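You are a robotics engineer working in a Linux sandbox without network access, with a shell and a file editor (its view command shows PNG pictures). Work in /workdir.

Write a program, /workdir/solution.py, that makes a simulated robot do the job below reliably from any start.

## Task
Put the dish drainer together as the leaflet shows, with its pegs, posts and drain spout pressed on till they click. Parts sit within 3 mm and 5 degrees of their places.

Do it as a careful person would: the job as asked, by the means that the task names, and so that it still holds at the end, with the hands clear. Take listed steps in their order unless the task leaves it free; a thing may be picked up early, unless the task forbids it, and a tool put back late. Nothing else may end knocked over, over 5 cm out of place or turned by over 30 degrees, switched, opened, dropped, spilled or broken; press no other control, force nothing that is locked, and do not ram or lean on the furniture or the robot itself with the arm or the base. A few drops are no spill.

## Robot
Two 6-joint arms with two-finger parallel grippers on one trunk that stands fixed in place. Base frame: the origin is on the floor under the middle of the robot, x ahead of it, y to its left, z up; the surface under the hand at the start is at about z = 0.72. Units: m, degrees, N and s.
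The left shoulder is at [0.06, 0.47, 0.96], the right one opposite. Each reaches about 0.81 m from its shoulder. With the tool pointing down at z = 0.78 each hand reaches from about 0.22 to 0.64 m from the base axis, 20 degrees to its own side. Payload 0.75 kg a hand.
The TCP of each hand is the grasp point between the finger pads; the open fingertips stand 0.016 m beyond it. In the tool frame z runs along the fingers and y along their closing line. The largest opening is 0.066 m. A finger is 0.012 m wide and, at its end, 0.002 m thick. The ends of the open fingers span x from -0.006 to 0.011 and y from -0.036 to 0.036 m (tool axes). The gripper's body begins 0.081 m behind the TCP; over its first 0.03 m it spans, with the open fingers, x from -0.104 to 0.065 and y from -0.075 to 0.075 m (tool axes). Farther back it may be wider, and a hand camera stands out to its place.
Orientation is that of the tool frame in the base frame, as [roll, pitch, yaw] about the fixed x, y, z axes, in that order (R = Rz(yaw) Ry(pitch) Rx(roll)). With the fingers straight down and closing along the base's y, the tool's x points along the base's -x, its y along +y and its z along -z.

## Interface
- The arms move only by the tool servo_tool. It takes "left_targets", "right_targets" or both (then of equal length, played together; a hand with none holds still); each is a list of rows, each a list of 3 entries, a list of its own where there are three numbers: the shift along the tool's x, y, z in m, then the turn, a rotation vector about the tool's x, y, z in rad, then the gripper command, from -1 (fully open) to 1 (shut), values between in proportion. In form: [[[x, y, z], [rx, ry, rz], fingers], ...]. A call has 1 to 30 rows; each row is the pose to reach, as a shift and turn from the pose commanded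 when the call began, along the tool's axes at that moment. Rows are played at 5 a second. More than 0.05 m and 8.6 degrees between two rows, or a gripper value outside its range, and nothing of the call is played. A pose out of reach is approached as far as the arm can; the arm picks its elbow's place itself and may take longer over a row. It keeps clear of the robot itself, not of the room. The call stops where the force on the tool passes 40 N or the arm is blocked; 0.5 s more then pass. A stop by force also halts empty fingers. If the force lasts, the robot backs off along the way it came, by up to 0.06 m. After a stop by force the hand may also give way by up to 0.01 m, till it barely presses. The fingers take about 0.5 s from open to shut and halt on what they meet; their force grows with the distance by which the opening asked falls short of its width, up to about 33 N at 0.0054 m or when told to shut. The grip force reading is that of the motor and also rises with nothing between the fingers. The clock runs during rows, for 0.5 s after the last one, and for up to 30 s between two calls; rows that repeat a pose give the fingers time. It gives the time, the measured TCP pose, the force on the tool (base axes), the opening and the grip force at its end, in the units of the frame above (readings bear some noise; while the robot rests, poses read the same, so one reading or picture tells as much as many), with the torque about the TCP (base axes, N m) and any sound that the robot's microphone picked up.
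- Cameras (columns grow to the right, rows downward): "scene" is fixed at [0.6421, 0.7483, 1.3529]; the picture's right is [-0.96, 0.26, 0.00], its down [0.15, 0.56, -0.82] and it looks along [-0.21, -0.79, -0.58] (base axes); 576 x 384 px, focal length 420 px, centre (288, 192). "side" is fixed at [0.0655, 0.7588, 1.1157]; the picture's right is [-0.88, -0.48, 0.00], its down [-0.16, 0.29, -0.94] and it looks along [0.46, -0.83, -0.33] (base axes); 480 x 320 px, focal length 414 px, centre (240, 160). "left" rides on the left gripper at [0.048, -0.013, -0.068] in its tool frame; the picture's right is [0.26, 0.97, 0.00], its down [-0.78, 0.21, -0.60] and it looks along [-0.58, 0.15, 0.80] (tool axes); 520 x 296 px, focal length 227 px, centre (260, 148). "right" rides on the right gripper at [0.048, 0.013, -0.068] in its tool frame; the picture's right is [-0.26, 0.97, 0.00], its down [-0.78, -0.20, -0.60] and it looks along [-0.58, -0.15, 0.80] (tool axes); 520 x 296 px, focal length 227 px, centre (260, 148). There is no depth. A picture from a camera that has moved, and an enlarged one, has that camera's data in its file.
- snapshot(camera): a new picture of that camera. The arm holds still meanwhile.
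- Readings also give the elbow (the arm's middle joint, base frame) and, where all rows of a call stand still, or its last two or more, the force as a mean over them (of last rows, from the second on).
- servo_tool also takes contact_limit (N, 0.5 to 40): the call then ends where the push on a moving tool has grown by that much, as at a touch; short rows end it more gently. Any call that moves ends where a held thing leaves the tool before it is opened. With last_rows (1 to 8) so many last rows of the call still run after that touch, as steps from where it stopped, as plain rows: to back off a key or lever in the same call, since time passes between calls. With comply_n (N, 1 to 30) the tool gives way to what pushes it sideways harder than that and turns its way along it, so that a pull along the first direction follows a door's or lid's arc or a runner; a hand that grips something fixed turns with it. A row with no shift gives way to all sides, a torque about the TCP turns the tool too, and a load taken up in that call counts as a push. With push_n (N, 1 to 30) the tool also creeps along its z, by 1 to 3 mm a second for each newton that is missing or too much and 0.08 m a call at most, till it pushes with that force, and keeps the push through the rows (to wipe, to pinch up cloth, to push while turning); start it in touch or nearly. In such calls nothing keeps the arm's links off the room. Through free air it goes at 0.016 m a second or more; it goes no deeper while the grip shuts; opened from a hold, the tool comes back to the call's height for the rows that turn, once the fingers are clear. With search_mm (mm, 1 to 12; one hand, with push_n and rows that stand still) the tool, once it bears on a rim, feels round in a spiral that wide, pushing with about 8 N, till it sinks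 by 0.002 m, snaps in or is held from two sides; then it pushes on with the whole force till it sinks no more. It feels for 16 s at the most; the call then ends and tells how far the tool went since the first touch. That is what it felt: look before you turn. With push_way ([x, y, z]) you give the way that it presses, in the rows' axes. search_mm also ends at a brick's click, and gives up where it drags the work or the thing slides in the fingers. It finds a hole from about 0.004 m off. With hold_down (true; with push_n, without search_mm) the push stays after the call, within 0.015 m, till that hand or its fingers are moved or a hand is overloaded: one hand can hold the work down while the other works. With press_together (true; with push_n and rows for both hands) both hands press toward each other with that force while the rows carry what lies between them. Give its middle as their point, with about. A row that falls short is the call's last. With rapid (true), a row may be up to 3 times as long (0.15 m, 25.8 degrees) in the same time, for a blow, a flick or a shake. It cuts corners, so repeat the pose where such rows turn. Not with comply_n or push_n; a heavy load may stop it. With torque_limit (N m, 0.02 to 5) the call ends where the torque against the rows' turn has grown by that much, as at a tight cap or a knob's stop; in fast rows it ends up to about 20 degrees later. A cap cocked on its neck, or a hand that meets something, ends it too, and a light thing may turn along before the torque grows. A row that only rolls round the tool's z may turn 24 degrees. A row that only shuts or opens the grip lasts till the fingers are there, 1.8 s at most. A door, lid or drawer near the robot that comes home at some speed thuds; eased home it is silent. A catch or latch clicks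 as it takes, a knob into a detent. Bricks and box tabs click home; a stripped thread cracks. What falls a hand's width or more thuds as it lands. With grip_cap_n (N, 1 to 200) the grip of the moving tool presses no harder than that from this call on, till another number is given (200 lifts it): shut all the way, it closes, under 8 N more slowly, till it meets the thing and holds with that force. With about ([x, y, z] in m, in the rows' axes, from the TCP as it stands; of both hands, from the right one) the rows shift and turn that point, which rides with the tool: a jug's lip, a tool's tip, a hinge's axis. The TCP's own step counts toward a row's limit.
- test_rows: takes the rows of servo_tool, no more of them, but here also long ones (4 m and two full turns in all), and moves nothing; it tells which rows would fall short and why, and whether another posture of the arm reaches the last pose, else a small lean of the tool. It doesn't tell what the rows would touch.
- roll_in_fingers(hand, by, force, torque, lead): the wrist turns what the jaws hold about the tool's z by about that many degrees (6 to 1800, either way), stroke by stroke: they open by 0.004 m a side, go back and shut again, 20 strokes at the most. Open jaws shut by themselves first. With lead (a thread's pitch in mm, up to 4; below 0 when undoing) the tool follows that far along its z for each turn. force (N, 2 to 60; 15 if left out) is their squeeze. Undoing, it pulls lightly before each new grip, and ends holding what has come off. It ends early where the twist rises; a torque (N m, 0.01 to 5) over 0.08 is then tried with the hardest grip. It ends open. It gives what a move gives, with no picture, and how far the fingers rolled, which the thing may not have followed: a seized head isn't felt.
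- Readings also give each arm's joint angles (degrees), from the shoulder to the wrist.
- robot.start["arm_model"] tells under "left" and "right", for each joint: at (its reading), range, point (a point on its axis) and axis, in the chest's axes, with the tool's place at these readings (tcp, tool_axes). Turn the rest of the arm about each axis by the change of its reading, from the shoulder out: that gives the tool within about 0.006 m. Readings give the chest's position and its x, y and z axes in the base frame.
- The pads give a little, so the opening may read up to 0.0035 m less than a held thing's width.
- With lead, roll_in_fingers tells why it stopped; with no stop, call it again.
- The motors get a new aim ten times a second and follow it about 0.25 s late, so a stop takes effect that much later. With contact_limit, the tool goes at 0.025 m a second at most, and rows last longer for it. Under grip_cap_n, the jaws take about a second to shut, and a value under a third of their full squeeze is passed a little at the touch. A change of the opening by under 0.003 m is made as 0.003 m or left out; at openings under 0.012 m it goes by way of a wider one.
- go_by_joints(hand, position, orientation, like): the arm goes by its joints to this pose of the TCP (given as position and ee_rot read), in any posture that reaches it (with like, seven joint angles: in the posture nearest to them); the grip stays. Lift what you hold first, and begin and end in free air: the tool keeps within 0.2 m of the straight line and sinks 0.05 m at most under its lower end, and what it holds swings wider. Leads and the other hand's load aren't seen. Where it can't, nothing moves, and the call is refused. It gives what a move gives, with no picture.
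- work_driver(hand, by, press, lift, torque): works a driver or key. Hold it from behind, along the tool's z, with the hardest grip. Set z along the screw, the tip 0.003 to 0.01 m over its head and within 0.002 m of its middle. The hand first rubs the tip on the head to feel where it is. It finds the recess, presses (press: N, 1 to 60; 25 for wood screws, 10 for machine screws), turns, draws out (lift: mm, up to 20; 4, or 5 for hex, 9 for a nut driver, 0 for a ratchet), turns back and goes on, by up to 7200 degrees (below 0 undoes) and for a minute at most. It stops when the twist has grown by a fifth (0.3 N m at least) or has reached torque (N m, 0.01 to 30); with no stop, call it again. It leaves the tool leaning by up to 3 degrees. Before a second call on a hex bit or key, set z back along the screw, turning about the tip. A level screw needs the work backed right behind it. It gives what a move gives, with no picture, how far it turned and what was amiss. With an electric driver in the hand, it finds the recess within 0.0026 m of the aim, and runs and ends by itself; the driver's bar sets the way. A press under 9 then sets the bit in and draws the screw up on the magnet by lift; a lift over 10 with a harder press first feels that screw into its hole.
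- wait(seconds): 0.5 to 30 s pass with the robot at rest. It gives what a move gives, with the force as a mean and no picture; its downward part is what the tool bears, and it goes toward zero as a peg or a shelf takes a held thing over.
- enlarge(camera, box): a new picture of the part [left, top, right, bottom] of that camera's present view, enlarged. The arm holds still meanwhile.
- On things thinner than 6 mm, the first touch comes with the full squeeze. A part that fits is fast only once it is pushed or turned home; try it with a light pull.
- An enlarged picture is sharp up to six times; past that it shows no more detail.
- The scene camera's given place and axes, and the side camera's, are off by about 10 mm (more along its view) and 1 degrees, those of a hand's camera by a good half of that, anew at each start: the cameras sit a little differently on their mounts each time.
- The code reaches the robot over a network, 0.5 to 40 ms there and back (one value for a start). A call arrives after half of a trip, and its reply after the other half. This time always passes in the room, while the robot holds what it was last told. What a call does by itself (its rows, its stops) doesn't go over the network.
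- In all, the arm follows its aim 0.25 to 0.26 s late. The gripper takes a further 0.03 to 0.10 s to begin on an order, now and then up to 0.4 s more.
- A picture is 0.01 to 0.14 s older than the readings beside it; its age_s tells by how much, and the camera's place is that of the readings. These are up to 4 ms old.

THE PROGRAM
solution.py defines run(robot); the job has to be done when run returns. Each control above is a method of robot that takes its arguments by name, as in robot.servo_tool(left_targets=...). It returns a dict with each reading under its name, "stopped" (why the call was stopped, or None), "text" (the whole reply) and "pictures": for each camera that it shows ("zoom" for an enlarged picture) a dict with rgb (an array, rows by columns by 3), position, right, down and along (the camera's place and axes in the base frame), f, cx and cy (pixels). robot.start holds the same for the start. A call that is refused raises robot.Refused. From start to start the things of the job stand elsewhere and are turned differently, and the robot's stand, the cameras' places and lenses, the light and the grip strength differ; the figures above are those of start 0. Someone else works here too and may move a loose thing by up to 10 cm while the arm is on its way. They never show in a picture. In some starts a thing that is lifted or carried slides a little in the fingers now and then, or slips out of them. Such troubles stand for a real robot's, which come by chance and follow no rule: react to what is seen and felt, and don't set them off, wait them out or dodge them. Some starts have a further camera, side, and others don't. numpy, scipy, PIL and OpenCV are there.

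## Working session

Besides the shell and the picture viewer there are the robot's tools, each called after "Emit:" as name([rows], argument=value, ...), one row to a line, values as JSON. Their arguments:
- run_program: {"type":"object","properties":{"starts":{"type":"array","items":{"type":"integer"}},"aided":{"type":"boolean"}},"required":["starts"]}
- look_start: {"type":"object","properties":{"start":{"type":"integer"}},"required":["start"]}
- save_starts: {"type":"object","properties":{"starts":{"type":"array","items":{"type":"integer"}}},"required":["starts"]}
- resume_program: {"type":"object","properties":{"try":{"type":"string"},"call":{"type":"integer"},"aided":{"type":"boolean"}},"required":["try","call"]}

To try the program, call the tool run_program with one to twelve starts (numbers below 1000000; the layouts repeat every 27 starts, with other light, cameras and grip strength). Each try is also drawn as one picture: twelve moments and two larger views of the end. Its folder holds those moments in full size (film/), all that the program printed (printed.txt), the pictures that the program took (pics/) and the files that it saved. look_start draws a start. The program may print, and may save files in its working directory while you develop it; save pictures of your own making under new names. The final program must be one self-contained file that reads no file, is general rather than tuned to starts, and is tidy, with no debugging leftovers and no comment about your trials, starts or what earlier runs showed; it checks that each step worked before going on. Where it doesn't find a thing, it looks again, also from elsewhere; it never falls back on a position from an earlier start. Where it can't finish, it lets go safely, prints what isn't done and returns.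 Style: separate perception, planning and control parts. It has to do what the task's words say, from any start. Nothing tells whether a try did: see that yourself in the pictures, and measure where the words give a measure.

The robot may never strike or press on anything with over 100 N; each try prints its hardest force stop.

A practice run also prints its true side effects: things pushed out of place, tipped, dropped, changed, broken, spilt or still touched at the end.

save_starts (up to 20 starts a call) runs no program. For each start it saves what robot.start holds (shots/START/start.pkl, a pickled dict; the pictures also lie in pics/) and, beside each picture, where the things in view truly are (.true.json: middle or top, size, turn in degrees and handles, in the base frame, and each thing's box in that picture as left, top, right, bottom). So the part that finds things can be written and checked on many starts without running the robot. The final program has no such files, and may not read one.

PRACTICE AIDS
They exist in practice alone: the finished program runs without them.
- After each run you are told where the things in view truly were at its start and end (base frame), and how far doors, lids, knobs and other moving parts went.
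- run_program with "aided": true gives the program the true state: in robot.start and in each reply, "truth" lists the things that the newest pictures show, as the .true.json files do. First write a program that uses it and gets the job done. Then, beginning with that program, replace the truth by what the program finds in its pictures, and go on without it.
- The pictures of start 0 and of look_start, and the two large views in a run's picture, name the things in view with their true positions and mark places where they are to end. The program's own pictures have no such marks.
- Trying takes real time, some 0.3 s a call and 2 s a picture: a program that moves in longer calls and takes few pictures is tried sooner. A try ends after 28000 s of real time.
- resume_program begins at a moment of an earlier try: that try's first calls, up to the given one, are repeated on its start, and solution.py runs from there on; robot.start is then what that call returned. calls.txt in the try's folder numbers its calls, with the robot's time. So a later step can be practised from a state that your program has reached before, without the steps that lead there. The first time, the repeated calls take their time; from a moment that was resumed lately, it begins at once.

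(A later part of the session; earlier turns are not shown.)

View /workdir/runs/052_start2289/film.png

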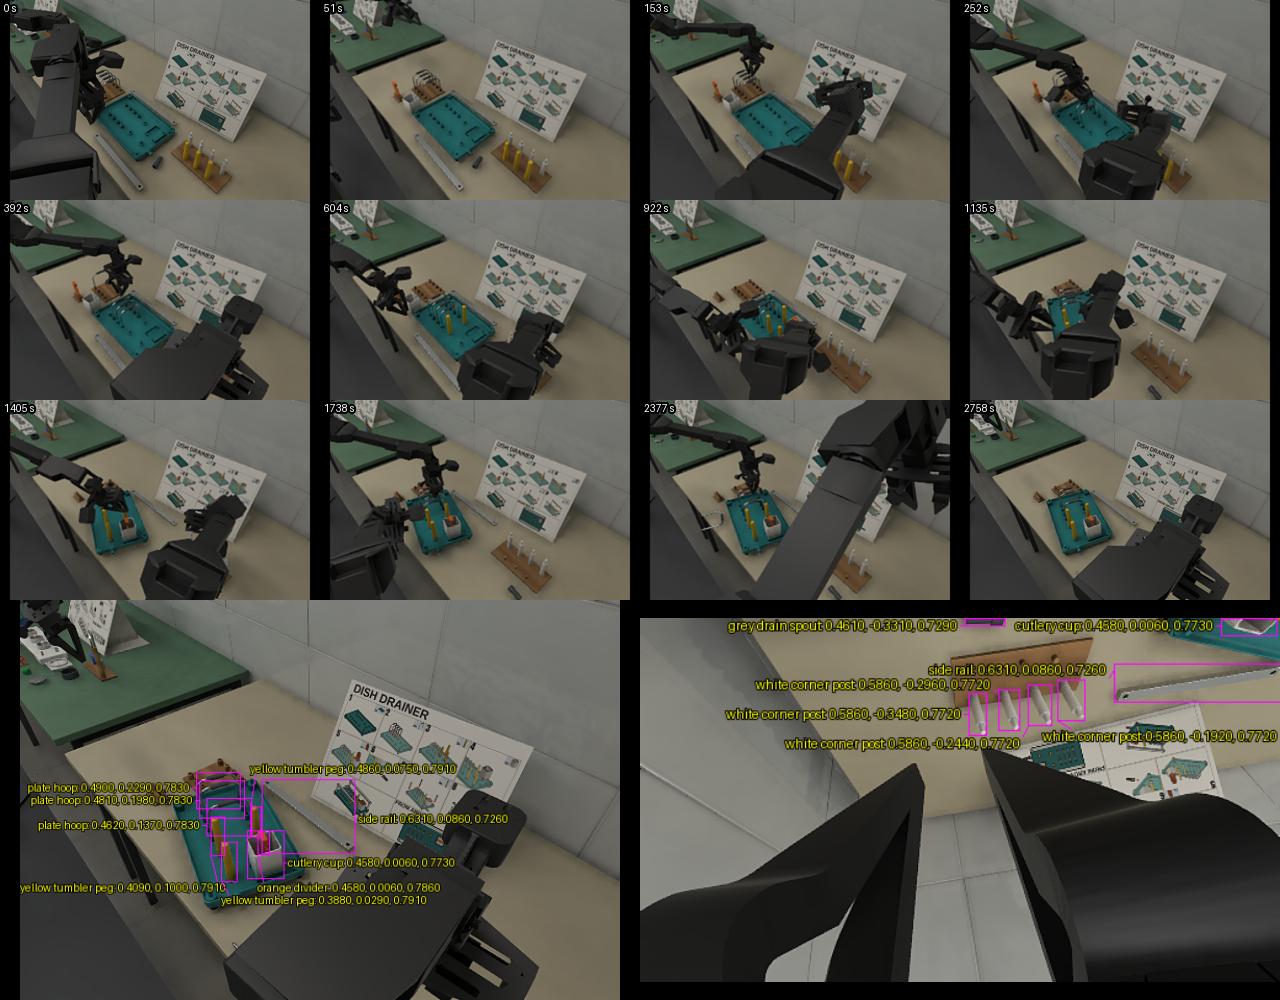

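View /workdir/runs/052_start2375/film.png

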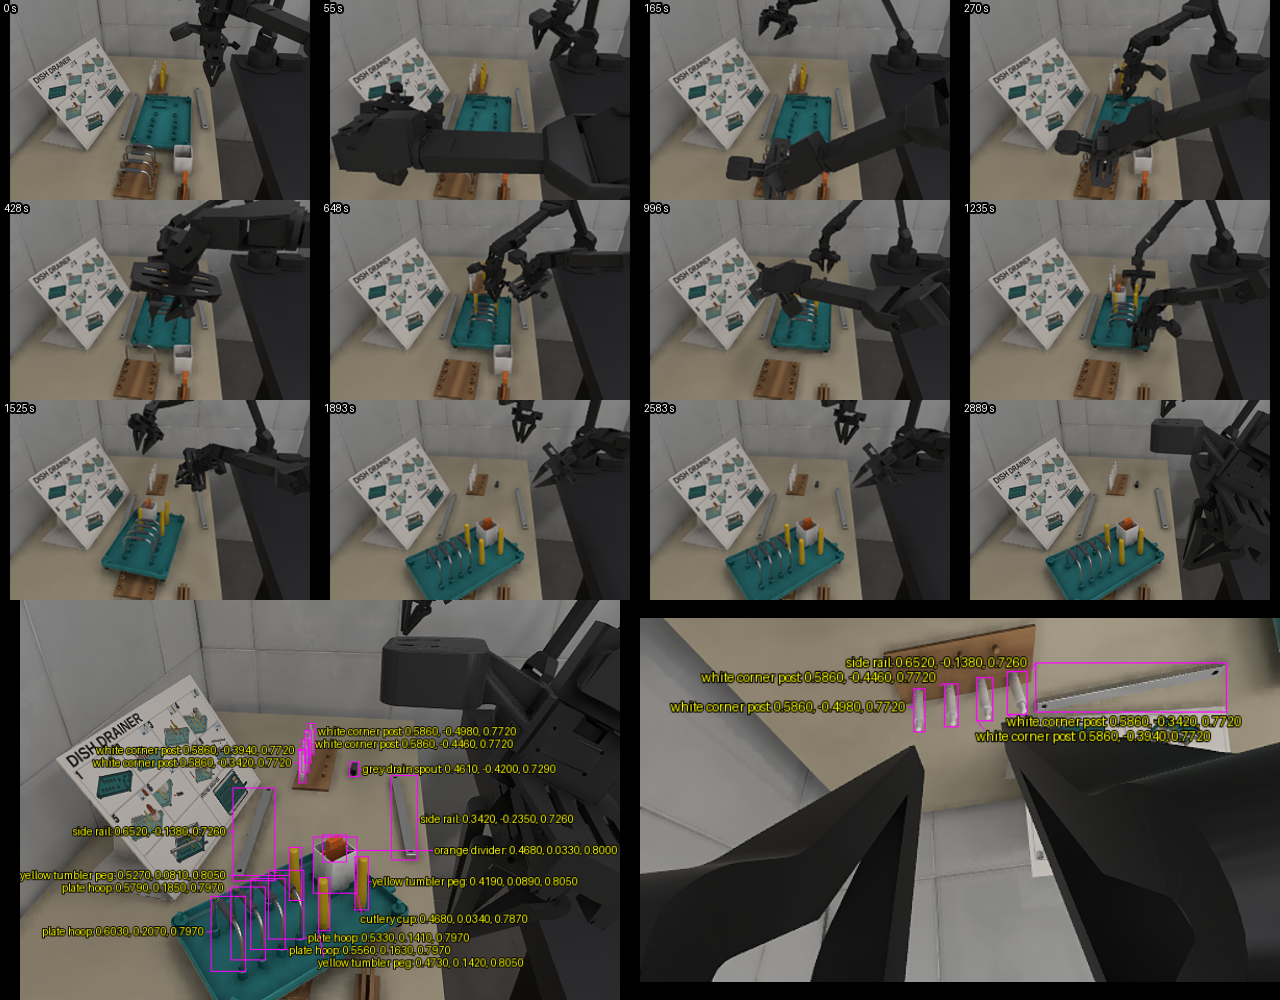

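```bash
cd /workdir && cat src/m_control.py src/n_skill.py
```

```text
# =============================================================================
# Control, 1: driving an arm whose joints sag and stick.
# =============================================================================

FRICTION = np.array([0.26, 0.68, 0.33, 0.08, 0.08, 0.18]) * DEG
EMPTY = 1 * MM
BEARING = 13
STIFFNESS = np.array([100, 280, 220, 40, 100, 20])
JOINT_ENDS = np.array([[-174, -103, 12, -174, 2, -174], [174, 69.7, 177, 174, 125, 174]]) * DEG


class Driver:
    """Moves one arm. A joint stays put while its command leads it by 'sag', give or take 'band'."""

    def __init__(self, scene, arm, team):
        self.scene, self.arm, self.team = scene, arm, team
        self.command, self.anchored = arm.angles, False
        self.sag, self.band = np.zeros(6), FRICTION
        self.opening = WIDEST

    def anchor(self):
        """Rows count from the pose last commanded, so this commands a known one. A stop unsettles it for both arms."""
        tool = SHOULDERS[self.arm.side] @ tool_pose(self.arm.angles + self.sag)
        self.command, self.anchored = self.arm.angles + self.sag, True
        self.scene.move("go_by_joints", hand=self.arm.side, position=tool[:3, 3].tolist(), like=self.arm.joint_readings,
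                        orientation=Rotation.from_matrix(tool[:3, :3]).as_euler("xyz", True).tolist())

    def play(self, commands):
        def in_rows(a, b):
            step = between(tool_pose(a), tool_pose(b))
            lengths = norm(step[:3]) / (45 * MM), norm(step[3:]) / (8 * DEG), np.abs(b - a)[:3].max() / (4 * DEG)
            return np.linspace(a, b, int(max(lengths)) + 2)[1:]

        commands = np.vstack([in_rows(a, b) for a, b in zip([self.command, *commands], commands)])
        if np.abs(np.diff([self.command, *commands], axis=0)[-2:, :3]).max() > 1.5 * DEG:
            commands = np.r_[commands, commands[-1:], commands[-1:]]  # Time to come to rest.
        for first in range(0, len(commands), 30):
            batch = commands[first:first + 30]
            steps = inv(tool_pose(self.command)) @ np.array([tool_pose(angles) for angles in batch])
            fingers = float(np.clip(1 - 2 * self.opening / WIDEST, -1, 1))
            rows = [[step[:3, 3].tolist(), rotvec(step).tolist(), fingers] for step in steps]
            reply = self.scene.move("servo_tool", **{self.arm.side + "_targets": rows})
            self.command = batch[-1]
            if reply["stopped"] or "out of reach" in reply["text"]:
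                for driver in self.team.values() if reply["stopped"] else [self]:
                    driver.command, driver.anchored = driver.arm.angles, False
                raise Trouble(reply["stopped"] or f"the {self.arm.side} arm fell short")
            for arm in self.scene.arms:
                if arm.held and arm.width < EMPTY:
                    raise Trouble(f"the {arm.held.kind} slipped out")

    def follow(self, path, learning, load=0.0):
        """Leads the joints along a path. In free air, where they end teaches their sag and band."""
        path = np.vstack([self.arm.angles, path])
        if np.isnan(path).any():
            raise Trouble(f"out of the {self.arm.side} arm's reach")
        ways = np.tanh(np.diff(path, axis=0) / (0.06 * DEG))
        commands = np.clip(path[1:] + self.sag + self.band * ways + load, *JOINT_ENDS)
        self.play(commands)
        expected = path[0]
        for command in commands - self.sag:
            expected = np.clip(expected, command - self.band, command + self.band)
        lag = expected - self.arm.angles
        way = np.tanh((expected + self.arm.angles - 2 * path[-2]) / (0.1 * DEG))
        self.sag = np.clip(self.sag + learning * lag, -4 * DEG, 4 * DEG)
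        self.band = np.clip(self.band + min(learning, 0.12) * lag * way, 0.6 * FRICTION, 1.5 * FRICTION)

    def travel(self, corners):
        """Goes smoothly through a list of postures."""
        corners = np.vstack([self.arm.angles, corners])
        marks = np.r_[0, np.cumsum(np.linalg.norm(np.diff(corners, axis=0) / (3, 3, 4, 5.5, 5.5, 6.5), axis=1) / DEG)]
        count = int(marks[-1] * 1.25 + 3.5)
        paces = np.cumsum(np.minimum(np.minimum(np.arange(count) + 1, count - np.arange(count) - 0.5), 3))
        self.follow(np.array([np.interp(paces / paces[-1] * marks[-1], marks, column) for column in corners.T]).T, 0.7)
        if not self.anchored:
            self.anchor()

    def slide(self, goal, pace=10 * MM, learning=0.4):
        """Moves the tool along a straight line."""
        start = self.arm.tool.pose
        step = between(start, goal)
        count = int(max(norm(step[:3]) / pace, norm(step[3:]) / (3 * DEG))) + 1
        shares = np.r_[(np.arange(count) + 0.7) / count, 1]
        self.follow(self.arm.angles_for(np.array([nudged(start, step * share) for share in shares])), learning)

    def steer(self, goal, learning=0.3):
        self.follow(self.arm.angles_for(goal), learning)

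    def bear(self, goal, force, point):
        """Holds a pose while pushing at a point with a force."""
        levers = jacobian(self.arm.angles + self.arm.joints.offsets, apply(inv(self.arm.base.pose), point))[:3]
        self.follow(self.arm.angles_for(goal), 0, force @ levers / STIFFNESS)

    def ease(self, share):
        """Takes a share of the strain off every joint."""
        self.play([self.command + share * (self.arm.angles + self.sag - self.command)])

    def settle(self, goal, tolerance, tries):
        """Homes in on a pose. Goes down only a little at a time, and stays above whatever the hand comes to bear on."""
        def no_lower(margin):
            return shifted(goal, Z * max(self.arm.tool.pose[2, 3] + margin - goal[2, 3], 0))

        for _ in range(tries):
            if self.arm.force[2] > BEARING:
                goal = no_lower(0.7 * MM)
            elif norm(between(self.arm.tool.pose, goal)[:3]) < tolerance:
                return
            self.steer(no_lower(-2.5 * MM))

    def creep(self, goal, pace):
        """Moves along a straight line in steps, each of which makes up for the errors of the last."""
        start = self.arm.tool.pose
        step = between(start, goal)
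        count = int(norm(step[:3]) / pace) + 1
        for k in range(count):
            self.steer(nudged(start, step * (k + 1) / count), 0.2)

    def grip(self, opening, relax=True):
        """Sets the fingers, while the joints stop pressing or else are left just as they are."""
        self.opening = min(opening, WIDEST)
        self.play([self.arm.angles + self.sag if relax else self.command] * 3)


# =============================================================================
# Control, 2: taking a part, passing it on and setting it into its seat.
# =============================================================================

PINCH = pose(FINGERTIP[:3] - 7 * MM * Z)
SLACKS_IN_HAND = spread((0.5, 0.1, 0.5), (1, 1.5, 1)), spread((3, 0.5, 3), (3, 6, 3))
SLACKS_ON_TABLE = spread(0.2, 0.05) * LEVEL, spread(4, 2) * LEVEL
SLACKS_LYING = spread(0.3, 0.5), spread(3, 5)
SLACKS_IN_SEAT = spread(0.3, 0.6), spread(1.5, 5)


class Hands:
    def __init__(self, scene, planner):
        self.scene, self.planner, self.drivers = scene, planner, {}
        for arm in scene.arms:
            self.drivers[arm] = Driver(scene, arm, self.drivers)
            self.drivers[arm].anchor()

    def holder(self, part):
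        return next(arm for arm in self.scene.arms if arm.held is part)

    def go(self, arm, posture):
        if np.isnan(posture).any():
            raise Trouble(f"out of the {arm.side} arm's reach")
        other = self.scene.other(arm)
        for clearance in (14, 14, 9, 4):
            if route := self.planner.route(arm, posture, clearance):
                return self.drivers[arm].travel(route)
            if not other.held and (retreat := self.planner.route(other, self.planner.rest(other), clearance)):
                self.drivers[other].travel(retreat)
        raise Trouble(f"no free way for the {arm.side} arm")

    def rest(self, arm):
        if norm(arm.angles - self.planner.rest(arm)) > 10 * DEG:
            self.go(arm, self.planner.rest(arm))

    def make_room(self, arm, tool):
        other = self.scene.other(arm)
        hand = self.planner.moving_solids(arm, arm.angles_for(tool))
        if not other.held and hand.gap(solids_of(other.body), 0.08) < 0.08:
            self.rest(other)

    def watch(self, arm, points, busy=(), **wishes):
        posture = self.planner.viewpoint(arm, points, busy, **wishes)
        if posture is None:
            self.rest(arm)
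        else:
            self.go(arm, posture)

    def glance(self, part, points=None, names=None, due=DOUBTFUL):
        """Follows a part that may have given way in the hand. Tells whether it was seen there."""
        pictures = self.scene.pictures(part.points() if points is None else points, names)
        return self.scene.follow(part, pictures, SLACKS_IN_HAND, self.holder(part).tool.pose @ PINCH, due)

    def review(self, part, points=None, names=None):
        """Finds out how the part sits in the hand, even if it has slid far."""
        if self.glance(part, points, names, LIKELY):
            return
        scene, pinch = self.scene, self.holder(part).tool.pose @ PINCH
        before, pivot = inv(pinch) @ part.pose, (inv(part.pose) @ pinch)[:3, 3]
        near = scattered(np.tile(before, (GUESSES // 3, 1, 1)), pivot, spread((7, 1, 7), (8, 30, 8)))
        found = any(scene.find(part, guesses, FREE, scene.pictures(swarm(part, guesses)))
                    for guesses in (pinch @ near, pinch @ pinched(part.shape, before)))
        if not (found or self.glance(part, points, names) or self.glance(part, names=[self.holder(part).side])):
            raise Trouble(f"the {part.kind} isn't to be made out in the hand")

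    def confirm(self, thing, names=None):
        """Looks whether a thing is still where it was."""
        if any(arm.held is thing for arm in self.scene.arms):
            return self.review(thing, names=names)
        slacks, pivot = SLACKS_IN_SEAT, thing.pose
        if thing.parent is self.scene.table:
            slacks, pivot = SLACKS_ON_TABLE if thing.pose[2, 2] > 0.999 else SLACKS_LYING, pose(thing.middle)
        if not self.scene.follow(thing, self.scene.pictures(thing.points(), names), slacks, pivot):
            if names:
                return self.confirm(thing)
            self.scene.lose(thing)
            raise Trouble(f"the {thing.kind} isn't where it was")

    def stoop(self, hold, tool):
        """Brings the fingertips right down onto the table, to get enough of a flat thing between them."""
        height = finger_solids(hold.width).moved(tool).wire[:, 2].min() - self.scene.table.pose[2, 3]
        self.drivers[hold.arm].grip(hold.width + 5 * MM, relax=False)
        self.drivers[hold.arm].settle(shifted(tool, -Z * min(height + 1 * MM, 5 * MM)), 1 * MM, tries=4)
        say(f"stoop {height/MM:.1f} -> {(finger_solids(hold.width).moved(hold.arm.tool.pose).wire[:, 2].min() - self.scene.table.pose[2, 3])/MM:.1f}", hold.arm, self.scene.first("tray"))

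    def grasp(self, thing, hold):
        arm, driver = hold.arm, self.drivers[hold.arm]
        self.make_room(arm, thing.pose @ hold.grasp)
        driver.opening = opening_for(hold.width)
        self.go(arm, arm.angles_for(backed(thing.pose @ hold.grasp, hold.width)))
        if isinstance(thing.parent, Thing):
            self.confirm(thing.parent)
        self.confirm(thing)
        driver.slide(backed(thing.pose @ hold.grasp, hold.width, 0.65))
        driver.settle(backed(thing.pose @ hold.grasp, hold.width, 0.65), 2 * MM, tries=3)
        self.confirm(thing, [arm.side])
        driver.slide(thing.pose @ hold.grasp, 7 * MM)
        driver.settle(thing.pose @ hold.grasp, 1.2 * MM, tries=5)
        low = thing.kind == "rail" and thing.parent is self.scene.table
        if low:
            self.stoop(hold, thing.pose @ hold.grasp)
        driver.grip(0.0, relax=not low)
        if not max(hold.width - 5 * MM, EMPTY) < arm.width < hold.width + 4 * MM:
            if thing.parent is self.scene.table and thing.kind in SIDES_UP:
                self.scene.lose(thing)
            raise Trouble(f"the fingers missed the {thing.kind}")

    def take(self, part, hold):
        """Grasps a part, which brings it midway between the fingers."""
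        self.grasp(part, hold)
        part.taken_at = part.middle
        pinch, aimed = hold.arm.tool.pose @ PINCH, part.pose @ hold.grasp @ PINCH
        closing = pinch[:3, 1]
        centred = shifted(part.pose, closing * (closing @ (pinch - aimed)[:3, 3]))
        self.scene.attach(part, hold.arm.tool, centred, spread((1.5, 0.4, 1.5), (2, 3, 2)), pinch)
        if part.kind == "rail":  # Grasped askew, it may turn flat against the pads.
            self.scene.belief.loosen(part, np.r_[0, 0, 0, X * hold.grasp[2, 1] * 0.7], part.pose @ pose(part.shape.middle))

    def lift(self, part):
        arm = self.holder(part)
        self.drivers[arm].creep(shifted(arm.tool.pose, Z * 20 * MM), 6 * MM)
        self.drivers[arm].slide(shifted(arm.tool.pose, Z * (LIFT - 20 * MM)))
        self.review(part)

    def carry(self, part, target):
        arm = self.holder(part)
        self.make_room(arm, target @ inv(part.local))
        self.go(arm, arm.angles_for(target @ inv(part.local)))

    def let_go(self, arm, onto=None):
        """Opens little by little, so that a part settles between the fingers, and backs away."""
        driver, width = self.drivers[arm], arm.width
        if arm.held:
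            for gap in (3.3 * MM, 6.6 * MM):
                driver.grip(width + gap, relax=False)
            self.scene.attach(arm.held, onto or self.scene.table, arm.held.pose, spread(1, 2))
        driver.grip(opening_for(width))
        driver.slide(backed(arm.tool.pose, width), 7 * MM)

    def hand_over(self, part, plan):
        giver = self.holder(part)
        self.carry(part, plan.meeting)
        self.review(part)
        self.check_hold(part, plan.first)
        self.take(part, plan.second)
        self.let_go(giver)
        self.review(part)

    def check_hold(self, part, hold):
        step = between(hold.grasp, inv(part.local))
        if norm(step[:3]) > 7 * MM or norm(step[3:]) > 10 * DEG:
            raise Trouble(f"the {part.kind} has slid in the fingers")

    def recover(self):
        """Notes what has slipped out, and frees the hands that are shut on anything but their own part."""
        for arm, driver in self.drivers.items():
            with contextlib.suppress(Trouble):
                driver.grip(driver.opening)
            if arm.held and arm.width < EMPTY:
                self.scene.lose(arm.held)
        for arm, driver in self.drivers.items():
            with contextlib.suppress(Trouble):
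                if bool(arm.held) == bool(driver.opening):
                    self.let_go(arm)

    def lay_down(self, part, target):
        arm = self.holder(part)
        self.carry(part, shifted(target, Z * LIFT))
        with contextlib.suppress(Trouble):
            self.review(part)
        self.drivers[arm].slide(shifted(target, Z * 8 * MM) @ inv(part.local))
        self.drivers[arm].creep(target @ inv(part.local), 2.5 * MM)
        self.let_go(arm)
        self.confirm(part)

    def drag(self, thing, hold, shift):
        """Slides a thing over the table, in steps short enough to follow it."""
        self.grasp(thing, hold)
        driver, start = self.drivers[hold.arm], hold.arm.tool.pose
        for share in np.linspace(0, 1, 10):
            driver.bear(shifted(start, share * shift), 4 * unit(shift), start[:3, 3])
            self.confirm(thing)
        driver.steer(hold.arm.tool.pose, 0)
        self.let_go(hold.arm)


class Fitting:
    """Setting one held part into its seat."""

    def __init__(self, hands, part, base, seat):
        self.hands, self.scene, self.part, self.base, self.seat = hands, hands.scene, part, base, seat
        self.kind, self.arm = KINDS[part.kind], hands.holder(part)
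        self.driver, self.hold = hands.drivers[self.arm], Hold(self.arm, inv(part.local), self.arm.width)
        self.sounds_before, self.pressed = len(self.scene.sounds), False

    def home(self, height=0.0):
        return self.base.pose @ self.seat @ pose(Z * height)

    def goal(self, height):
        return self.home(height) @ inv(self.part.local)

    def offsets(self):
        return apply(inv(self.home()) @ self.part.pose, self.kind.tips) - self.kind.tips

    def height(self):
        return self.offsets()[:, 2].mean()

    def astray(self):
        return np.linalg.norm(self.offsets()[:, :2], axis=1).max()

    def mouth_points(self):
        return np.vstack([apply(self.home(self.kind.mouth + height * MM), self.kind.tips) for height in (-10, 0, 20)])

    def entered(self):
        return self.kind.entered(inv(self.home()) @ self.part.pose)

    def clicked(self):
        """A part snaps as it takes, and pops if it comes off again."""
        return len(self.scene.sounds) > self.sounds_before and self.scene.sounds[-1] != "pop"

    def glance(self, points=None, names=None):
        self.scene.belief.loosen(self.base, spread((0.2, 0.2, 0), (0, 0, 0.05)))
        self.hands.glance(self.part, points, names)

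    def approach(self):
        arm, mouth = self.arm, self.kind.mouth
        postures = [arm.angles_for(tool) for tool in (self.goal(mouth + HOVER), self.goal(0), self.goal(mouth))]
        self.hands.watch(self.scene.other(arm), self.mouth_points(), postures)
        self.hands.go(arm, postures[0])
        self.hands.confirm(self.scene.first("tray"))
        self.hands.review(self.part, np.r_[self.part.points(), self.mouth_points()])
        self.hands.check_hold(self.part, self.hold)
        self.driver.slide(self.goal(mouth + 6 * MM))

    def enter(self):
        """Pecks at the mouth, each time allowing for the last misses: the arm strays by more than the part's play."""
        mouth, aim = self.kind.mouth, np.zeros(3)
        for _ in range(15):
            self.hands.review(self.part, self.mouth_points())
            for height in (4, 3, 2.5, 2, 2):
                if self.astray() < 0.9 * MM and mouth + 0.5 * MM < self.height() < mouth + 4.5 * MM:
                    break
                self.driver.steer(self.goal(mouth + height * MM))
                say("aim", self.arm, self.part, self.home())
            for depth in (1, 3, 6):
                self.driver.steer(shifted(self.goal(mouth - depth * MM), aim), 0)
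                say("peck", self.arm, self.part, self.home())
                if self.height() < mouth - 2.5 * MM or self.astray() > 1.6 * MM:
                    break
            self.glance(self.mouth_points())
            say("seen", self.arm, self.part, self.home())
            if self.entered():
                return
            aim = np.clip(aim - 0.5 * self.home()[:3, :2] @ self.offsets()[:, :2].mean(0), -2 * MM, 2 * MM)
            self.driver.steer(self.goal(mouth + 3 * MM))
            self.hands.check_hold(self.part, self.hold)
        raise Trouble(f"the {self.part.kind} doesn't go in")

    def push(self, force, ahead=0.0):
        self.driver.bear(self.goal(self.height() - ahead), -force * self.home()[:3, 2], self.part.pose[:3, 3])

    def sink(self):
        force = 0
        while force < 6 and self.height() > 0.4 * MM:
            before = self.height()
            self.push(force, min(before, max(3 * MM, before / 6)))
            force = force + 2 if self.height() > before - 0.5 * MM else max(force - 1, 0)
            say(f"sink {force}", self.arm, self.part, self.home())
        self.glance()
        say("sunk", self.arm, self.part, self.home())

    def follow_push(self, level):
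        """Under a push the tray may slide on the table and the fingers along the part. Tells how far those did."""
        before, belief = self.part.local, self.scene.belief
        belief.loosen(self.base, spread((3, 3, 0), (0, 0, 1)) * level)
        belief.loosen(self.part, spread((0, 0, 1.5), 0))
        self.part.correct(np.r_[Z * max(-self.height(), 0) * (not level), 0, 0, 0])
        self.glance(names=None if level else SHOULDERS)
        return (inv(before) @ self.part.local)[2, 3]

    def press(self):
        """Presses till the part clicks. The other hand holds the tray against a level push."""
        axis, helper = self.home()[:3, 2], self.hands.drivers[self.scene.other(self.arm)]
        level = axis[2] < 0.5
        if level:
            hold = self.hands.planner.hold(helper.arm, self.base)
            if not hold:
                raise Trouble("the tray can't be held")
            self.push(0)
            self.hands.grasp(self.base, hold)
        stay, force, slid = helper.arm.tool.pose, 5, 0
        while not self.clicked() and force < 45 and norm(self.arm.force) < 34 and slid < 8 * MM:
            force += 3.5
            if level:
                helper.bear(stay, (force - 4) * axis - 6 * Z, stay[:3, 3])
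            self.push(force)
            slid += self.follow_push(level)
            say(f"press {force} {slid/MM:.1f} {helper.arm.force}", self.arm, self.part, self.home())
        self.pressed = True
        if level:
            for share in (1 / 4, 1 / 3, 1 / 2, 1):
                self.driver.ease(share)
                helper.ease(share)
            self.hands.let_go(helper.arm)
            self.scene.belief.loosen(self.base, spread((3, 3, 0), (0, 0, 1)))
            self.glance(self.base.points())

    def withdraw(self):
        out = self.kind.mouth + HOVER - self.height()
        if out > 0 and self.astray() < 15 * MM:
            self.driver.creep(shifted(self.arm.tool.pose, self.home()[:3, 2] * out), 5 * MM)

    def run(self):
        """A part that has entered is never pulled back: it may bind and take the light tray along."""
        try:
            if not self.entered():
                self.approach()
                self.enter()
            self.sink()
            if self.kind.clicks:
                self.press()
            self.push(0)
            if self.part.kind == "hoop":  # Let go under any strain, it tips over on its small feet.
                self.driver.settle(self.goal(1.2 * MM), 0.7 * MM, tries=4)
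        except Trouble as trouble:
            if not self.entered():
                self.withdraw()
                raise
            print(f"Letting go of the {self.part.kind} in its seat: {trouble}")
        self.hands.let_go(self.arm, self.base)
        self.hands.recover()
```

```bash
cd /workdir && ls runs/052_start2289/pics | head -8; cat runs/052_start2289/pics/$(ls runs/052_start2289/pics | grep json | sed -n 100p); echo; awk '$2>900 && $2<1140 {printf "%s:%s:%s ", $1,$2,substr($4,1,3)}' runs/052_start2289/calls.txt; echo; cat tmp/mont.py; cat exp/dev.py exp/main.py
```

```text
000_left.json
000_left.png
000_right.json
000_right.png
000_scene.json
000_scene.png
000_side.json
000_side.png
{"position": [0.849, 0.7564, 1.1066], "right": [-0.8614, 0.5079, 0.0], "down": [0.1533, 0.26, -0.9534], "along": [-0.4843, -0.8212, -0.3018], "f": 2637.6, "cx": 234.0, "cy": 415.0, "age_s": 0.028}
1071:906.9:ser 1072:907.8:ser 1073:907.9:enl 1074:907.9:enl 1075:907.9:enl 1076:909.7:enl 1077:909.8:enl 1078:911.1:ser 1079:911.1:enl 1080:911.2:enl 1081:911.2:enl 1082:912.3:ser 1083:913.4:ser 1084:914.6:ser 1085:915.7:ser 1086:916.8:ser 1087:917.5:ser 1088:917.6:enl 1089:917.6:enl 1090:917.6:enl 1091:919.1:ser 1092:919.2:enl 1093:919.2:enl 1094:919.2:enl 1095:920.8:ser 1096:921.5:ser 1097:922.3:ser 1098:923.0:ser 1099:923.0:enl 1100:923.0:enl 1101:923.1:enl 1102:924.6:ser 1103:924.7:enl 1104:924.7:enl 1105:924.7:enl 1106:925.9:ser 1107:926.7:ser 1108:927.4:ser 1109:928.1:ser 1110:928.1:enl 1111:928.2:enl 1112:928.2:enl 1113:929.3:ser 1114:930.0:ser 1115:930.8:ser 1116:931.5:ser 1117:932.2:ser 1118:933.0:ser 1119:933.7:ser 1120:934.4:ser 1121:934.4:enl 1122:934.5:enl 1123:934.5:enl 1124:935.7:ser 1125:945.3:ser 1126:950.0:ser 1127:950.0:enl 1128:950.1:enl 1129:952.5:ser 1130:954.0:ser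 1131:954.8:ser 1132:955.9:ser 1133:956.6:ser 1134:957.8:ser 1135:957.8:enl 1136:957.8:enl 1137:958.9:ser 1138:959.7:ser 1139:959.7:enl 1140:959.7:enl 1141:960.8:ser 1142:961.6:ser 1143:961.6:enl 1144:961.6:enl 1145:962.7:ser 1146:963.5:ser 1147:963.5:enl 1148:963.5:enl 1149:964.6:ser 1150:965.3:ser 1151:965.3:enl 1152:965.4:enl 1153:966.5:ser 1154:967.6:ser 1155:967.6:enl 1156:967.7:enl 1157:968.7:ser 1158:969.5:ser 1159:969.5:enl 1160:969.5:enl 1161:970.6:ser 1162:971.8:ser 1163:973.0:ser 1164:974.1:ser 1165:975.2:ser 1166:977.1:ser 1167:978.3:ser 1168:979.4:ser 1169:980.5:ser 1170:982.3:ser 1171:982.3:enl 1172:982.3:enl 1173:982.6:enl 1174:982.7:enl 1175:984.8:ser 1176:985.5:go_ 1177:985.5:enl 1178:985.6:enl 1179:986.6:enl 1180:986.7:enl 1181:988.1:ser 1182:988.8:ser 1183:989.6:ser 1184:990.5:ser 1185:990.5:enl 1186:992.0:ser 1187:992.8:ser 1188:993.5:ser 1189:994.4:ser 1190:995.5:ser 1191:995.5:enl 1192:995.6:enl 1193:996.9:ser 1194:998.4:ser 1195:999.1:go_ 1196:999.1:enl 1197:999.2:enl 1198:1001.3:ser 1199:1002.1:ser 1200:1002.8:ser 1201:1003.5:ser 1202:1004.9:ser 1203:1005.6:ser 1204:1006.4:ser 1205:1007.1:ser 1206:1007.8:ser 1207:1009.0:ser 1208:1009.7:ser 1209:1010.8:ser 1210:1010.8:enl 1211:1010.9:enl 1212:1011.9:ser 1213:1012.6:ser 1214:1012.6:enl 1215:1012.7:enl 1216:1013.7:ser 1217:1014.5:ser 1218:1014.5:enl 1219:1014.5:enl 1220:1015.6:ser 1221:1016.3:ser 1222:1016.3:enl 1223:1016.3:enl 1224:1017.4:ser 1225:1018.1:ser 1226:1018.2:enl 1227:1018.2:enl 1228:1019.2:ser 1229:1020.0:ser 1230:1020.0:enl 1231:1020.0:enl 1232:1021.1:ser 1233:1022.0:ser 1234:1022.0:enl 1235:1022.0:enl 1236:1023.0:ser 1237:1023.8:ser 1238:1023.8:enl 1239:1023.8:enl 1240:1025.3:ser 1241:1026.0:ser 1242:1026.1:enl 1243:1026.1:enl 1244:1027.2:ser 1245:1028.0:ser 1246:1028.0:enl 1247:1028.0:enl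 1248:1029.1:ser 1249:1029.8:ser 1250:1029.9:enl 1251:1029.9:enl 1252:1031.1:ser 1253:1031.8:ser 1254:1031.8:enl 1255:1031.8:enl 1256:1033.3:ser 1257:1034.4:ser 1258:1035.6:ser 1259:1036.7:ser 1260:1037.8:ser 1261:1039.0:ser 1262:1040.3:ser 1263:1041.6:ser 1264:1042.8:ser 1265:1044.5:ser 1266:1044.5:enl 1267:1044.5:enl 1268:1047.0:ser 1269:1048.1:ser 1270:1049.2:ser 1271:1050.5:ser 1272:1052.7:ser 1273:1054.0:ser 1274:1055.3:ser 1275:1055.4:enl 1276:1056.8:ser 1277:1058.1:ser 1278:1058.1:enl 1279:1058.2:enl 1280:1058.7:enl 1281:1058.7:enl 1282:1059.5:enl 1283:1059.5:enl 1284:1063.6:ser 1285:1070.6:ser 1286:1071.3:ser 1287:1071.4:enl 1288:1071.4:enl 1289:1071.4:enl 1290:1071.4:enl 1291:1076.6:enl 1292:1076.6:enl 1293:1076.6:enl 1294:1076.7:enl 1295:1077.7:wai 1296:1077.7:enl 1297:1077.7:enl 1298:1077.8:enl 1299:1077.8:enl 1300:1077.8:enl 1301:1077.8:enl 1302:1077.9:enl 1303:1077.9:enl 1304:1077.9:enl 1305:1078.0:enl 1306:1078.0:enl 1307:1082.3:enl 1308:1082.3:enl 1309:1082.3:enl 1310:1082.4:enl 1311:1082.4:enl 1312:1082.4:enl 1313:1082.5:enl 1314:1082.5:enl 1315:1082.5:enl 1316:1087.6:enl 1317:1087.6:enl 1318:1087.7:enl 1319:1087.7:enl 1320:1088.7:wai 1321:1088.7:enl 1322:1088.8:enl 1323:1088.8:enl 1324:1088.8:enl 1325:1088.8:enl 1326:1088.9:enl 1327:1088.9:enl 1328:1088.9:enl 1329:1088.9:enl 1330:1089.2:enl 1331:1089.2:enl 1332:1089.2:enl 1333:1089.3:enl 1334:1089.3:enl 1335:1089.3:enl 1336:1089.3:enl 1337:1089.4:enl 1338:1089.4:enl 1339:1089.7:enl 1340:1089.7:enl 1341:1089.7:enl 1342:1089.8:enl 1343:1089.8:enl 1344:1089.8:enl 1345:1089.8:enl 1346:1089.9:enl 1347:1089.9:enl 1348:1090.2:enl 1349:1090.2:enl 1350:1090.2:enl 1351:1090.2:enl 1352:1090.3:enl 1353:1090.3:enl 1354:1090.3:enl 1355:1090.4:enl 1356:1090.4:enl 1357:1095.6:enl 1358:1095.7:enl 1359:1095.7:enl 1360:1095.7:enl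 1361:1095.7:enl 1362:1095.8:enl 1363:1095.8:enl 1364:1095.8:enl 1365:1095.8:enl 1366:1096.1:enl 1367:1096.1:enl 1368:1096.2:enl 1369:1096.2:enl 1370:1096.2:enl 1371:1096.2:enl 1372:1096.2:enl 1373:1096.3:enl 1374:1096.3:enl 1375:1096.5:enl 1376:1096.5:enl 1377:1096.6:enl 1378:1096.6:enl 1379:1096.6:enl 1380:1096.7:enl 1381:1096.7:enl 1382:1096.7:enl 1383:1096.7:enl 1384:1097.0:enl 1385:1097.0:enl 1386:1097.0:enl 1387:1097.1:enl 1388:1098.1:wai 1389:1098.1:enl 1390:1098.1:enl 1391:1098.1:enl 1392:1098.2:enl 1393:1098.2:enl 1394:1098.2:enl 1395:1098.2:enl 1396:1098.3:enl 1397:1098.3:enl 1398:1100.5:enl 1399:1100.5:enl 1400:1100.5:enl 1401:1100.7:enl 1402:1100.7:enl 1403:1100.7:enl 1404:1100.8:enl 1405:1100.9:enl 1406:1100.9:enl 1407:1100.9:enl 1408:1101.0:enl 1409:1105.0:enl 1410:1105.0:enl 1411:1105.0:enl 1412:1105.1:enl 1413:1105.2:enl 1414:1105.2:enl 1415:1105.3:enl 1416:1105.3:enl 1417:1105.5:enl 1418:1105.5:enl 1419:1105.5:enl 1420:1110.0:enl 1421:1110.0:enl 1422:1112.9:ser 1423:1116.8:ser 1424:1116.8:enl 1425:1116.8:enl 1426:1116.8:enl 1427:1120.4:enl 1428:1120.4:enl 1429:1120.4:enl 1430:1120.4:enl 1431:1120.5:enl 1432:1120.5:enl 1433:1120.5:enl 1434:1122.4:enl 1435:1122.5:enl 1436:1122.5:enl 1437:1123.5:wai 1438:1123.5:enl 1439:1123.5:enl 1440:1123.6:enl 1441:1123.6:enl 1442:1123.6:enl 1443:1123.6:enl 1444:1123.7:enl 1445:1123.7:enl 1446:1123.7:enl 1447:1124.0:enl 1448:1124.0:enl 1449:1124.0:enl 1450:1124.1:enl 1451:1124.1:enl 1452:1124.1:enl 1453:1124.2:enl 1454:1124.4:enl 1455:1124.4:enl 1456:1124.5:enl 1457:1124.5:enl 1458:1124.5:enl 1459:1124.5:enl 1460:1128.3:enl 1461:1128.4:enl 1462:1128.4:enl 1463:1128.4:enl 1464:1128.4:enl 1465:1128.5:enl 1466:1128.5:enl 1467:1128.8:enl 1468:1128.9:enl 1469:1128.9:enl 1470:1128.9:enl 1471:1128.9:enl 1472:1129.0:enl 1473:1129.0:enl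 1474:1129.3:enl 1475:1129.3:enl 1476:1129.4:enl 1477:1129.4:enl 1478:1133.8:enl 1479:1133.8:enl 1480:1133.8:enl 1481:1134.8:wai 1482:1134.9:enl 1483:1134.9:enl 1484:1134.9:enl 1485:1135.0:enl 1486:1135.0:enl 1487:1135.0:enl 1488:1135.0:enl 1489:1135.3:enl 1490:1135.3:enl 1491:1135.4:enl 1492:1135.4:enl 1493:1135.4:enl 1494:1135.4:enl 1495:1135.5:enl 1496:1135.8:enl 1497:1135.8:enl 1498:1135.9:enl 1499:1135.9:enl 1500:1135.9:enl 1501:1135.9:enl 1502:1136.0:enl 
import cv2, numpy as np, sys
def mont(files, out, cols=3, scale=1.0):
    ims=[cv2.imread(f) if isinstance(f,str) else f for f in files]
    ims=[cv2.resize(i,None,fx=scale,fy=scale,interpolation=cv2.INTER_CUBIC if scale>1 else cv2.INTER_AREA) for i in ims]
    h=max(i.shape[0] for i in ims); w=max(i.shape[1] for i in ims)
    rows=(len(ims)+cols-1)//cols
    M=np.zeros((rows*h,cols*w,3),np.uint8)
    for k,i in enumerate(ims):
        M[k//cols*h:k//cols*h+i.shape[0],k%cols*w:k%cols*w+i.shape[1]]=i
        if isinstance(files[k],str):
            cv2.putText(M,files[k][-28:],(k%cols*w+3,k//cols*h+12),cv2.FONT_HERSHEY_SIMPLEX,0.4,(0,255,255),1)
    cv2.imwrite(out,M)
if __name__=='__main__':
    mont(sys.argv[4:],sys.argv[1],int(sys.argv[2]),float(sys.argv[3]))


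# ---------------------------------------------------------------- development only
import pickle, time, json
np.set_printoptions(precision=2, suppress=True, linewidth=220)
def yaw_of(T): return math.atan2(T[1, 0], T[0, 0])
def draw(matches, pictures, scale=1):
    out=[]
    for p in pictures:
        im=cv2.resize(np.clip(p.rgb[:,:,::-1],0,255).astype(np.uint8),None,fx=scale,fy=scale,interpolation=cv2.INTER_CUBIC)
        for m in matches:
            if m.picture is p:
                for px,w in zip(m.pixels,m.weights):
                    cv2.circle(im,tuple(np.round((px+0.5)*scale-0.5).astype(int)),1,(0,255,0) if w>0.5 else (0,0,255),-1)
        out.append(im)
    return out
def tile(ims,cols):
    h=max(i.shape[0] for i in ims); w=max(i.shape[1] for i in ims); M=np.zeros(((len(ims)+cols-1)//cols*h,cols*w,3),np.uint8)
    for k,i in enumerate(ims): M[k//cols*h:k//cols*h+i.shape[0],k%cols*w:k%cols*w+i.shape[1]]=i
    return M
def kind_of(t): return [k for k in ('hoop','peg','post','rail','cup','divider','spout') if k in t['name']][0]
def truth_layout(start):
    tr={}
    for c in ('scene','side','left','right'):
        for t in json.load(open(f'/workdir/shots/{start%27}/pics/000_{c}.true.json'))['things']: tr[t['name'],tuple(t['centre'])]=t
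    W=[]
    for t in tr.values():
        k=kind_of(t); x,y,z=t['centre']; yaw=t['yaw']*DEG
        if k in('hoop','peg','post','divider'): T=flat_pose(x,y,0.728,0)
        elif k=='spout': T=pose((x,y,0.7295),rot(Z*yaw)@rot(Y*93*DEG))@pose(-Z*0.025)
        else: T=flat_pose(x,y,0.72,yaw+(math.pi/2 if k=='cup' else 0))
        W.append((k,T))
        if k=='divider': c=np.array([x+0.09,y-0.33,0.72])
    return [('tray',pose(c)),('peg board',pose(c+[0.07,-0.32,0])),('hoop board',pose(c+[0.05,0.282,0])),('divider stand',pose(c+[-0.09,0.33,0]))]+W
def scene_from_truth(robot,start,sig=None):
    sc=Scene(robot); W=truth_layout(start); f=f'/workdir/tmp/leaf{start%27}.pkl'
    W.append(('leaflet',W[0][1]@(pickle.load(open(f,'rb')) if os.path.exists(f) else flat_pose(.225,.04,0,0))))
    for t in sc.kit:
        i=[k for k,_ in W].index(t.kind); sc.attach(t,t.parent,W.pop(i)[1],spread(2,1)*(LEVEL if t.parent is sc.table else 0.5))
    sc.missing=[]
    return sc
def describe(arm,T):
    return f"{arm.side[0]} tilt {angle_between(T[:3,2],-Z)/DEG:.0f} roll {math.asin(T[2,1])/DEG:.0f} q {np.round(arm.angles_for(T)/DEG).astype(int).tolist()}"
def describe_plan(part,plan):
    s=describe(plan.first.arm,part.pose@plan.first.grasp)+f" at {np.round(apply(plan.first.grasp,FINGERTIP[:3]-8*MM*Z)/MM).astype(int).tolist()}"
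    last=plan.second or plan.first
    if plan.second: s+=' >> '+describe(plan.first.arm,plan.meeting@plan.first.grasp)+' | '+describe(last.arm,plan.meeting@last.grasp)+f" at {np.round(apply(last.grasp,FINGERTIP[:3]-8*MM*Z)/MM).astype(int).tolist()}"
    return s+' -> '+describe(last.arm,plan.seat@last.grasp)
import os,builtins
def print(*a,**k):
    if '/runs/' in os.getcwd():
        with open('log.txt','a') as f: builtins.print(*a,file=f)
    else: builtins.print(*a)
def start_number(): return int(os.getcwd().split('start')[-1].split('_')[0])
DBG=dict(n=0,truth={},save=True,time=0)
_fit0=fit
_pic0=Picture.__init__
def _pic(self,shot,*a): _pic0(self,shot,*a); self.raw=shot['rgb']
Picture.__init__=_pic
def fit(belief,pictures,things,scenery,*a,**k):
    m=_fit0(belief,pictures,things,scenery,*a,**k)
    if DBG['save'] and pictures and any(t.kind=='finger' for t in things):
        cv2.imwrite(f"look{DBG['n']:03d}.jpg",tile(draw(m,pictures),2))
        pickle.dump(([dict(rgb=cv2.imencode('.jpg',p.raw,[1,96])[1],f=p.f,cx=p.centre[0]+.5,cy=p.centre[1]+.5,pose=p.camera.pose) for p in pictures],[(t.kind,t.pose) for t in scenery]),open(f"look{DBG['n']:03d}.pkl",'wb')); DBG['n']+=1
    DBG['m']=m
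    return m
class Spy:
    def __init__(self,robot): self.r=robot; self.start=robot.start; self.Refused=robot.Refused; self.calls=0
    def __getattr__(self,name):
        def call(**k):
            rep=getattr(self.r,name)(**k); self.calls+=1
            DBG['last']=rep; DBG['time']=rep.get('time',DBG['time'])
            if 'truth' in rep: DBG['truth']=rep['truth']
            if name=='wait': print(stamp(),'WAIT')
            if name=='servo_tool':
                DBG['move']=rep
                extra=[l for l in rep['text'].split('\n') if not re.match(r'(left|right)(_| joints allow)|time|chest',l) and l.strip()]
                if extra and extra!=DBG.get('extra'): print('   TEXT',extra)
                DBG['extra']=extra
            return rep
        return call
def truth_of(thing):
    tr=DBG['truth']; tr=tr['things'] if isinstance(tr,dict) and 'things' in tr else tr
    if thing.kind=='tray': return ''
    c=[t for t in tr if kind_of(t)==thing.kind]
    if not c: return ''
    t=min(c,key=lambda t:norm(t['centre']-thing.middle))
    return f"truth-est {(t['centre']-thing.middle)/MM} tilt {t['tilt']} yaw {t['yaw']}"
def say(tag,arm,part,ref=None):
    s=f"[{DBG['time']:.0f}s L{DBG['n']-1}] {tag} G {DBG['move'][arm.side+'_grip_force']} w {arm.width/MM:.1f} F {np.round(arm.force)}"
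    if ref is not None:
        d=between(pose(),inv(ref)@part.pose); s+=f" off {d[:3]/MM} {d[3:]/DEG}"
    print(s,'sup %.2f'%(support(DBG['m'],[part]) or -1),truth_of(part),flush=True)

def register():
    import sys,types
    m=types.ModuleType(__name__); m.__dict__.update(globals()); sys.modules['<run_path>']=m
def checkpoint(name,robot,scene,*state):
    register(); pickle.dump(PLAYS,open('plays.pkl','wb'))
    scene.robot=None; pickle.dump((scene,)+state,open(f'ck_{name}_{robot.calls+DBG.get("calls0",0)}.pkl','wb')); scene.robot=robot
def restore(path,robot):
    register()
    state=pickle.load(open(path,'rb')); state[0].robot=robot; [setattr(d,'team',state[1].hands.drivers) for d in state[1].hands.drivers.values()]; DBG['calls0']=int(path.split('_')[-1][:-4]); return state

PLAYS=[]
_play0=Driver.play
def _play(self,commands):
    q0=self.arm.angles; t0=DBG['time']
    try: _play0(self,commands)
    finally: PLAYS.append(dict(side=self.arm.side,q0=q0,c=np.array(commands),q=self.arm.angles,t0=t0,t=DBG['time'],F=self.arm.force,held=self.arm.held and self.arm.held.kind,tag=DBG.get('tag')))
Driver.play=_play

def stamp(): return f"[{DBG['time']:.0f}s L{DBG['n']-1}]"
def wrap_method(cls,name,after):
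    f=getattr(cls,name)
    def g(self,*a,**k):
        t=time.time(); r=f(self,*a,**k); DBG['dt']=time.time()-t; after(self,r,*a,**k); return r
    setattr(cls,name,g)
DBG['merits']=[]
def _mer(self,r,thing,sup,pictures,**k):
    DBG['merits'].append(-1 if r is None else round(float(r),2)); DBG['trial']=DBG['m']
wrap_method(Scene,'try_out',_mer)
def per_cam(m,things):
    return ' '.join(f"{n[:2]}{s:.2f}".replace('0.','.') for n in ('left','right','scene','side') for s in [support([x for x in m if x.picture.name==n],things)] if s is not None)
def _exa(self,r,thing,pictures):
    DBG['merits'].append(f"{r:.2f}"+(f"({per_cam(DBG['m'],self.family(thing))} c{coverage(DBG['m'],thing):.2f})" if r>0.3 else '')); DBG['trial']=DBG['m']
wrap_method(Scene,'examine',_exa)
def _dump(tag,pictures):
    m=DBG.get('trial') or []; ps=list({id(x.picture):x.picture for x in m}.values())[:6] or pictures
    if ps and DBG['save']: DBG['k']=DBG.get('k',0)+1; cv2.imwrite(f"miss{DBG['n']:03d}_{DBG['k']}_{tag.replace(' ','')}.jpg",tile(draw(m,ps),2))
def _find(self,r,thing,guesses,freedom,pictures,**k):
    if DBG['merits'] or r: print(stamp(),'FOUND' if r else 'no',thing.kind,*DBG['merits'],f"{np.round(thing.middle/MM).astype(int)} yaw {yaw_of(thing.pose)/DEG:.0f} up {thing.pose[2,2]:.2f}" if r and not k else '',f"{DBG['dt']:.0f}s")
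    if not r and DBG['merits']: _dump(thing.kind,pictures)
    DBG['merits']=[]
wrap_method(Scene,'find',_find)
def _follow(self,r,thing,pictures,*a):
    m=DBG['merits']
    if not r or -1<max(m)<0.45 or m[0]<max(m)-0.025: print(stamp(),'follow',thing.kind,m,r)
    if not r: _dump(thing.kind,pictures)
    DBG['merits']=[]
wrap_method(Scene,'follow',_follow)
_glance0=Hands.review
def _glance(self,part,*a,**k):
    T=part.local; r=_glance0(self,part,*a,**k); d=between(inv(T)@PINCH,inv(part.local)@PINCH)
    if norm(d[:3])>2*MM or angle_between(T[:3,2],part.local[:3,2])>3.5*DEG: print(stamp(),'SLID',part.kind,d[:3]/MM,d[3:]/DEG,sys._getframe(1).f_code.co_name)
    return r
Hands.review=_glance
import sys
def before(cls,name,fn):
    f=getattr(cls,name)
    def g(self,*a,**k): fn(self,*a,**k); return f(self,*a,**k)
    setattr(cls,name,g)
before(Lookout,'scan',lambda self,spot,*a,**k: print(stamp(),'scan',np.array(spot),np.array(a),k))
before(Job,'fetch',lambda self,part,plan,goal: print(stamp(),'=====',part.kind,f'{plan.cost:.0f}',describe_plan(part,plan)))
def _filled(self,r,place):
    p=min((t for t in self.scene.kit if t.kind==place.kind),key=lambda t:norm(place.offset(t)[:3,3])); d=between(pose(),place.offset(p))
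    print(stamp(),'DONE' if place.done() else 'NOT YET',place.kind,d[:3]/MM,d[3:]/DEG,truth_of(p))
wrap_method(Job,'fill',_filled)

def _sees(self,r,a):
    print(stamp(),'SEES',a.side,r,support(DBG['m'],a.fingers),'table %.4f'%self.table.pose[2,3],'base',between(SHOULDERS[a.side],a.base.pose)[:3]/MM,'cam',(a.camera.local[:3,3]-LENSES[a.side])/MM)
wrap_method(Scene,'sees_fingers',_sees)
def _ck(self,place):
    self.scene.robot and checkpoint(f'{self.places.index(place)}{place.kind}',self.scene.robot,self.scene,self)
before(Job,'fill',_ck)
def auto(path,robot):
    if '/' in path: return path
    import glob
    d=f'/workdir/runs/{path}_start{start_number()}'; times={int(l.split()[0]):float(l.split()[1]) for l in open(d+'/calls.txt') if l[0].isdigit()}
    f=min(glob.glob(d+'/ck_*.pkl'),key=lambda f:abs(times[int(f.split('_')[-1][:-4])]-robot.start.get('time',DBG.get('when',0))))
    print('resume',f,robot.start.get('time')); return f
def run(robot):
    robot=Spy(robot); DBG['truth']=robot.start.get('truth',[]); t0=time.time()
    try:
        if RESUME:
            job=restore(auto(RESUME,robot),robot)[1]; Lookout.survey=lambda self:None
        else: job=Job(robot)
        if ONLY is not None and not RESUME: job.places=[job.places[k] for k in ONLY]
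        def quit(self,r):
            DBG['troubles']=DBG.get('troubles',0)+bool(sys.exc_info()[0])
            if DBG['troubles']>MAXT or job.lookout.given_up: raise RuntimeError('dev abort')
        wrap_method(Hands,'recover',quit)
        job.work(); job.finish()
    except Exception:
        import traceback; print(traceback.format_exc())
    print('real',time.time()-t0)
import sys
MAXT=6
RESUME=None
ONLY=None
```

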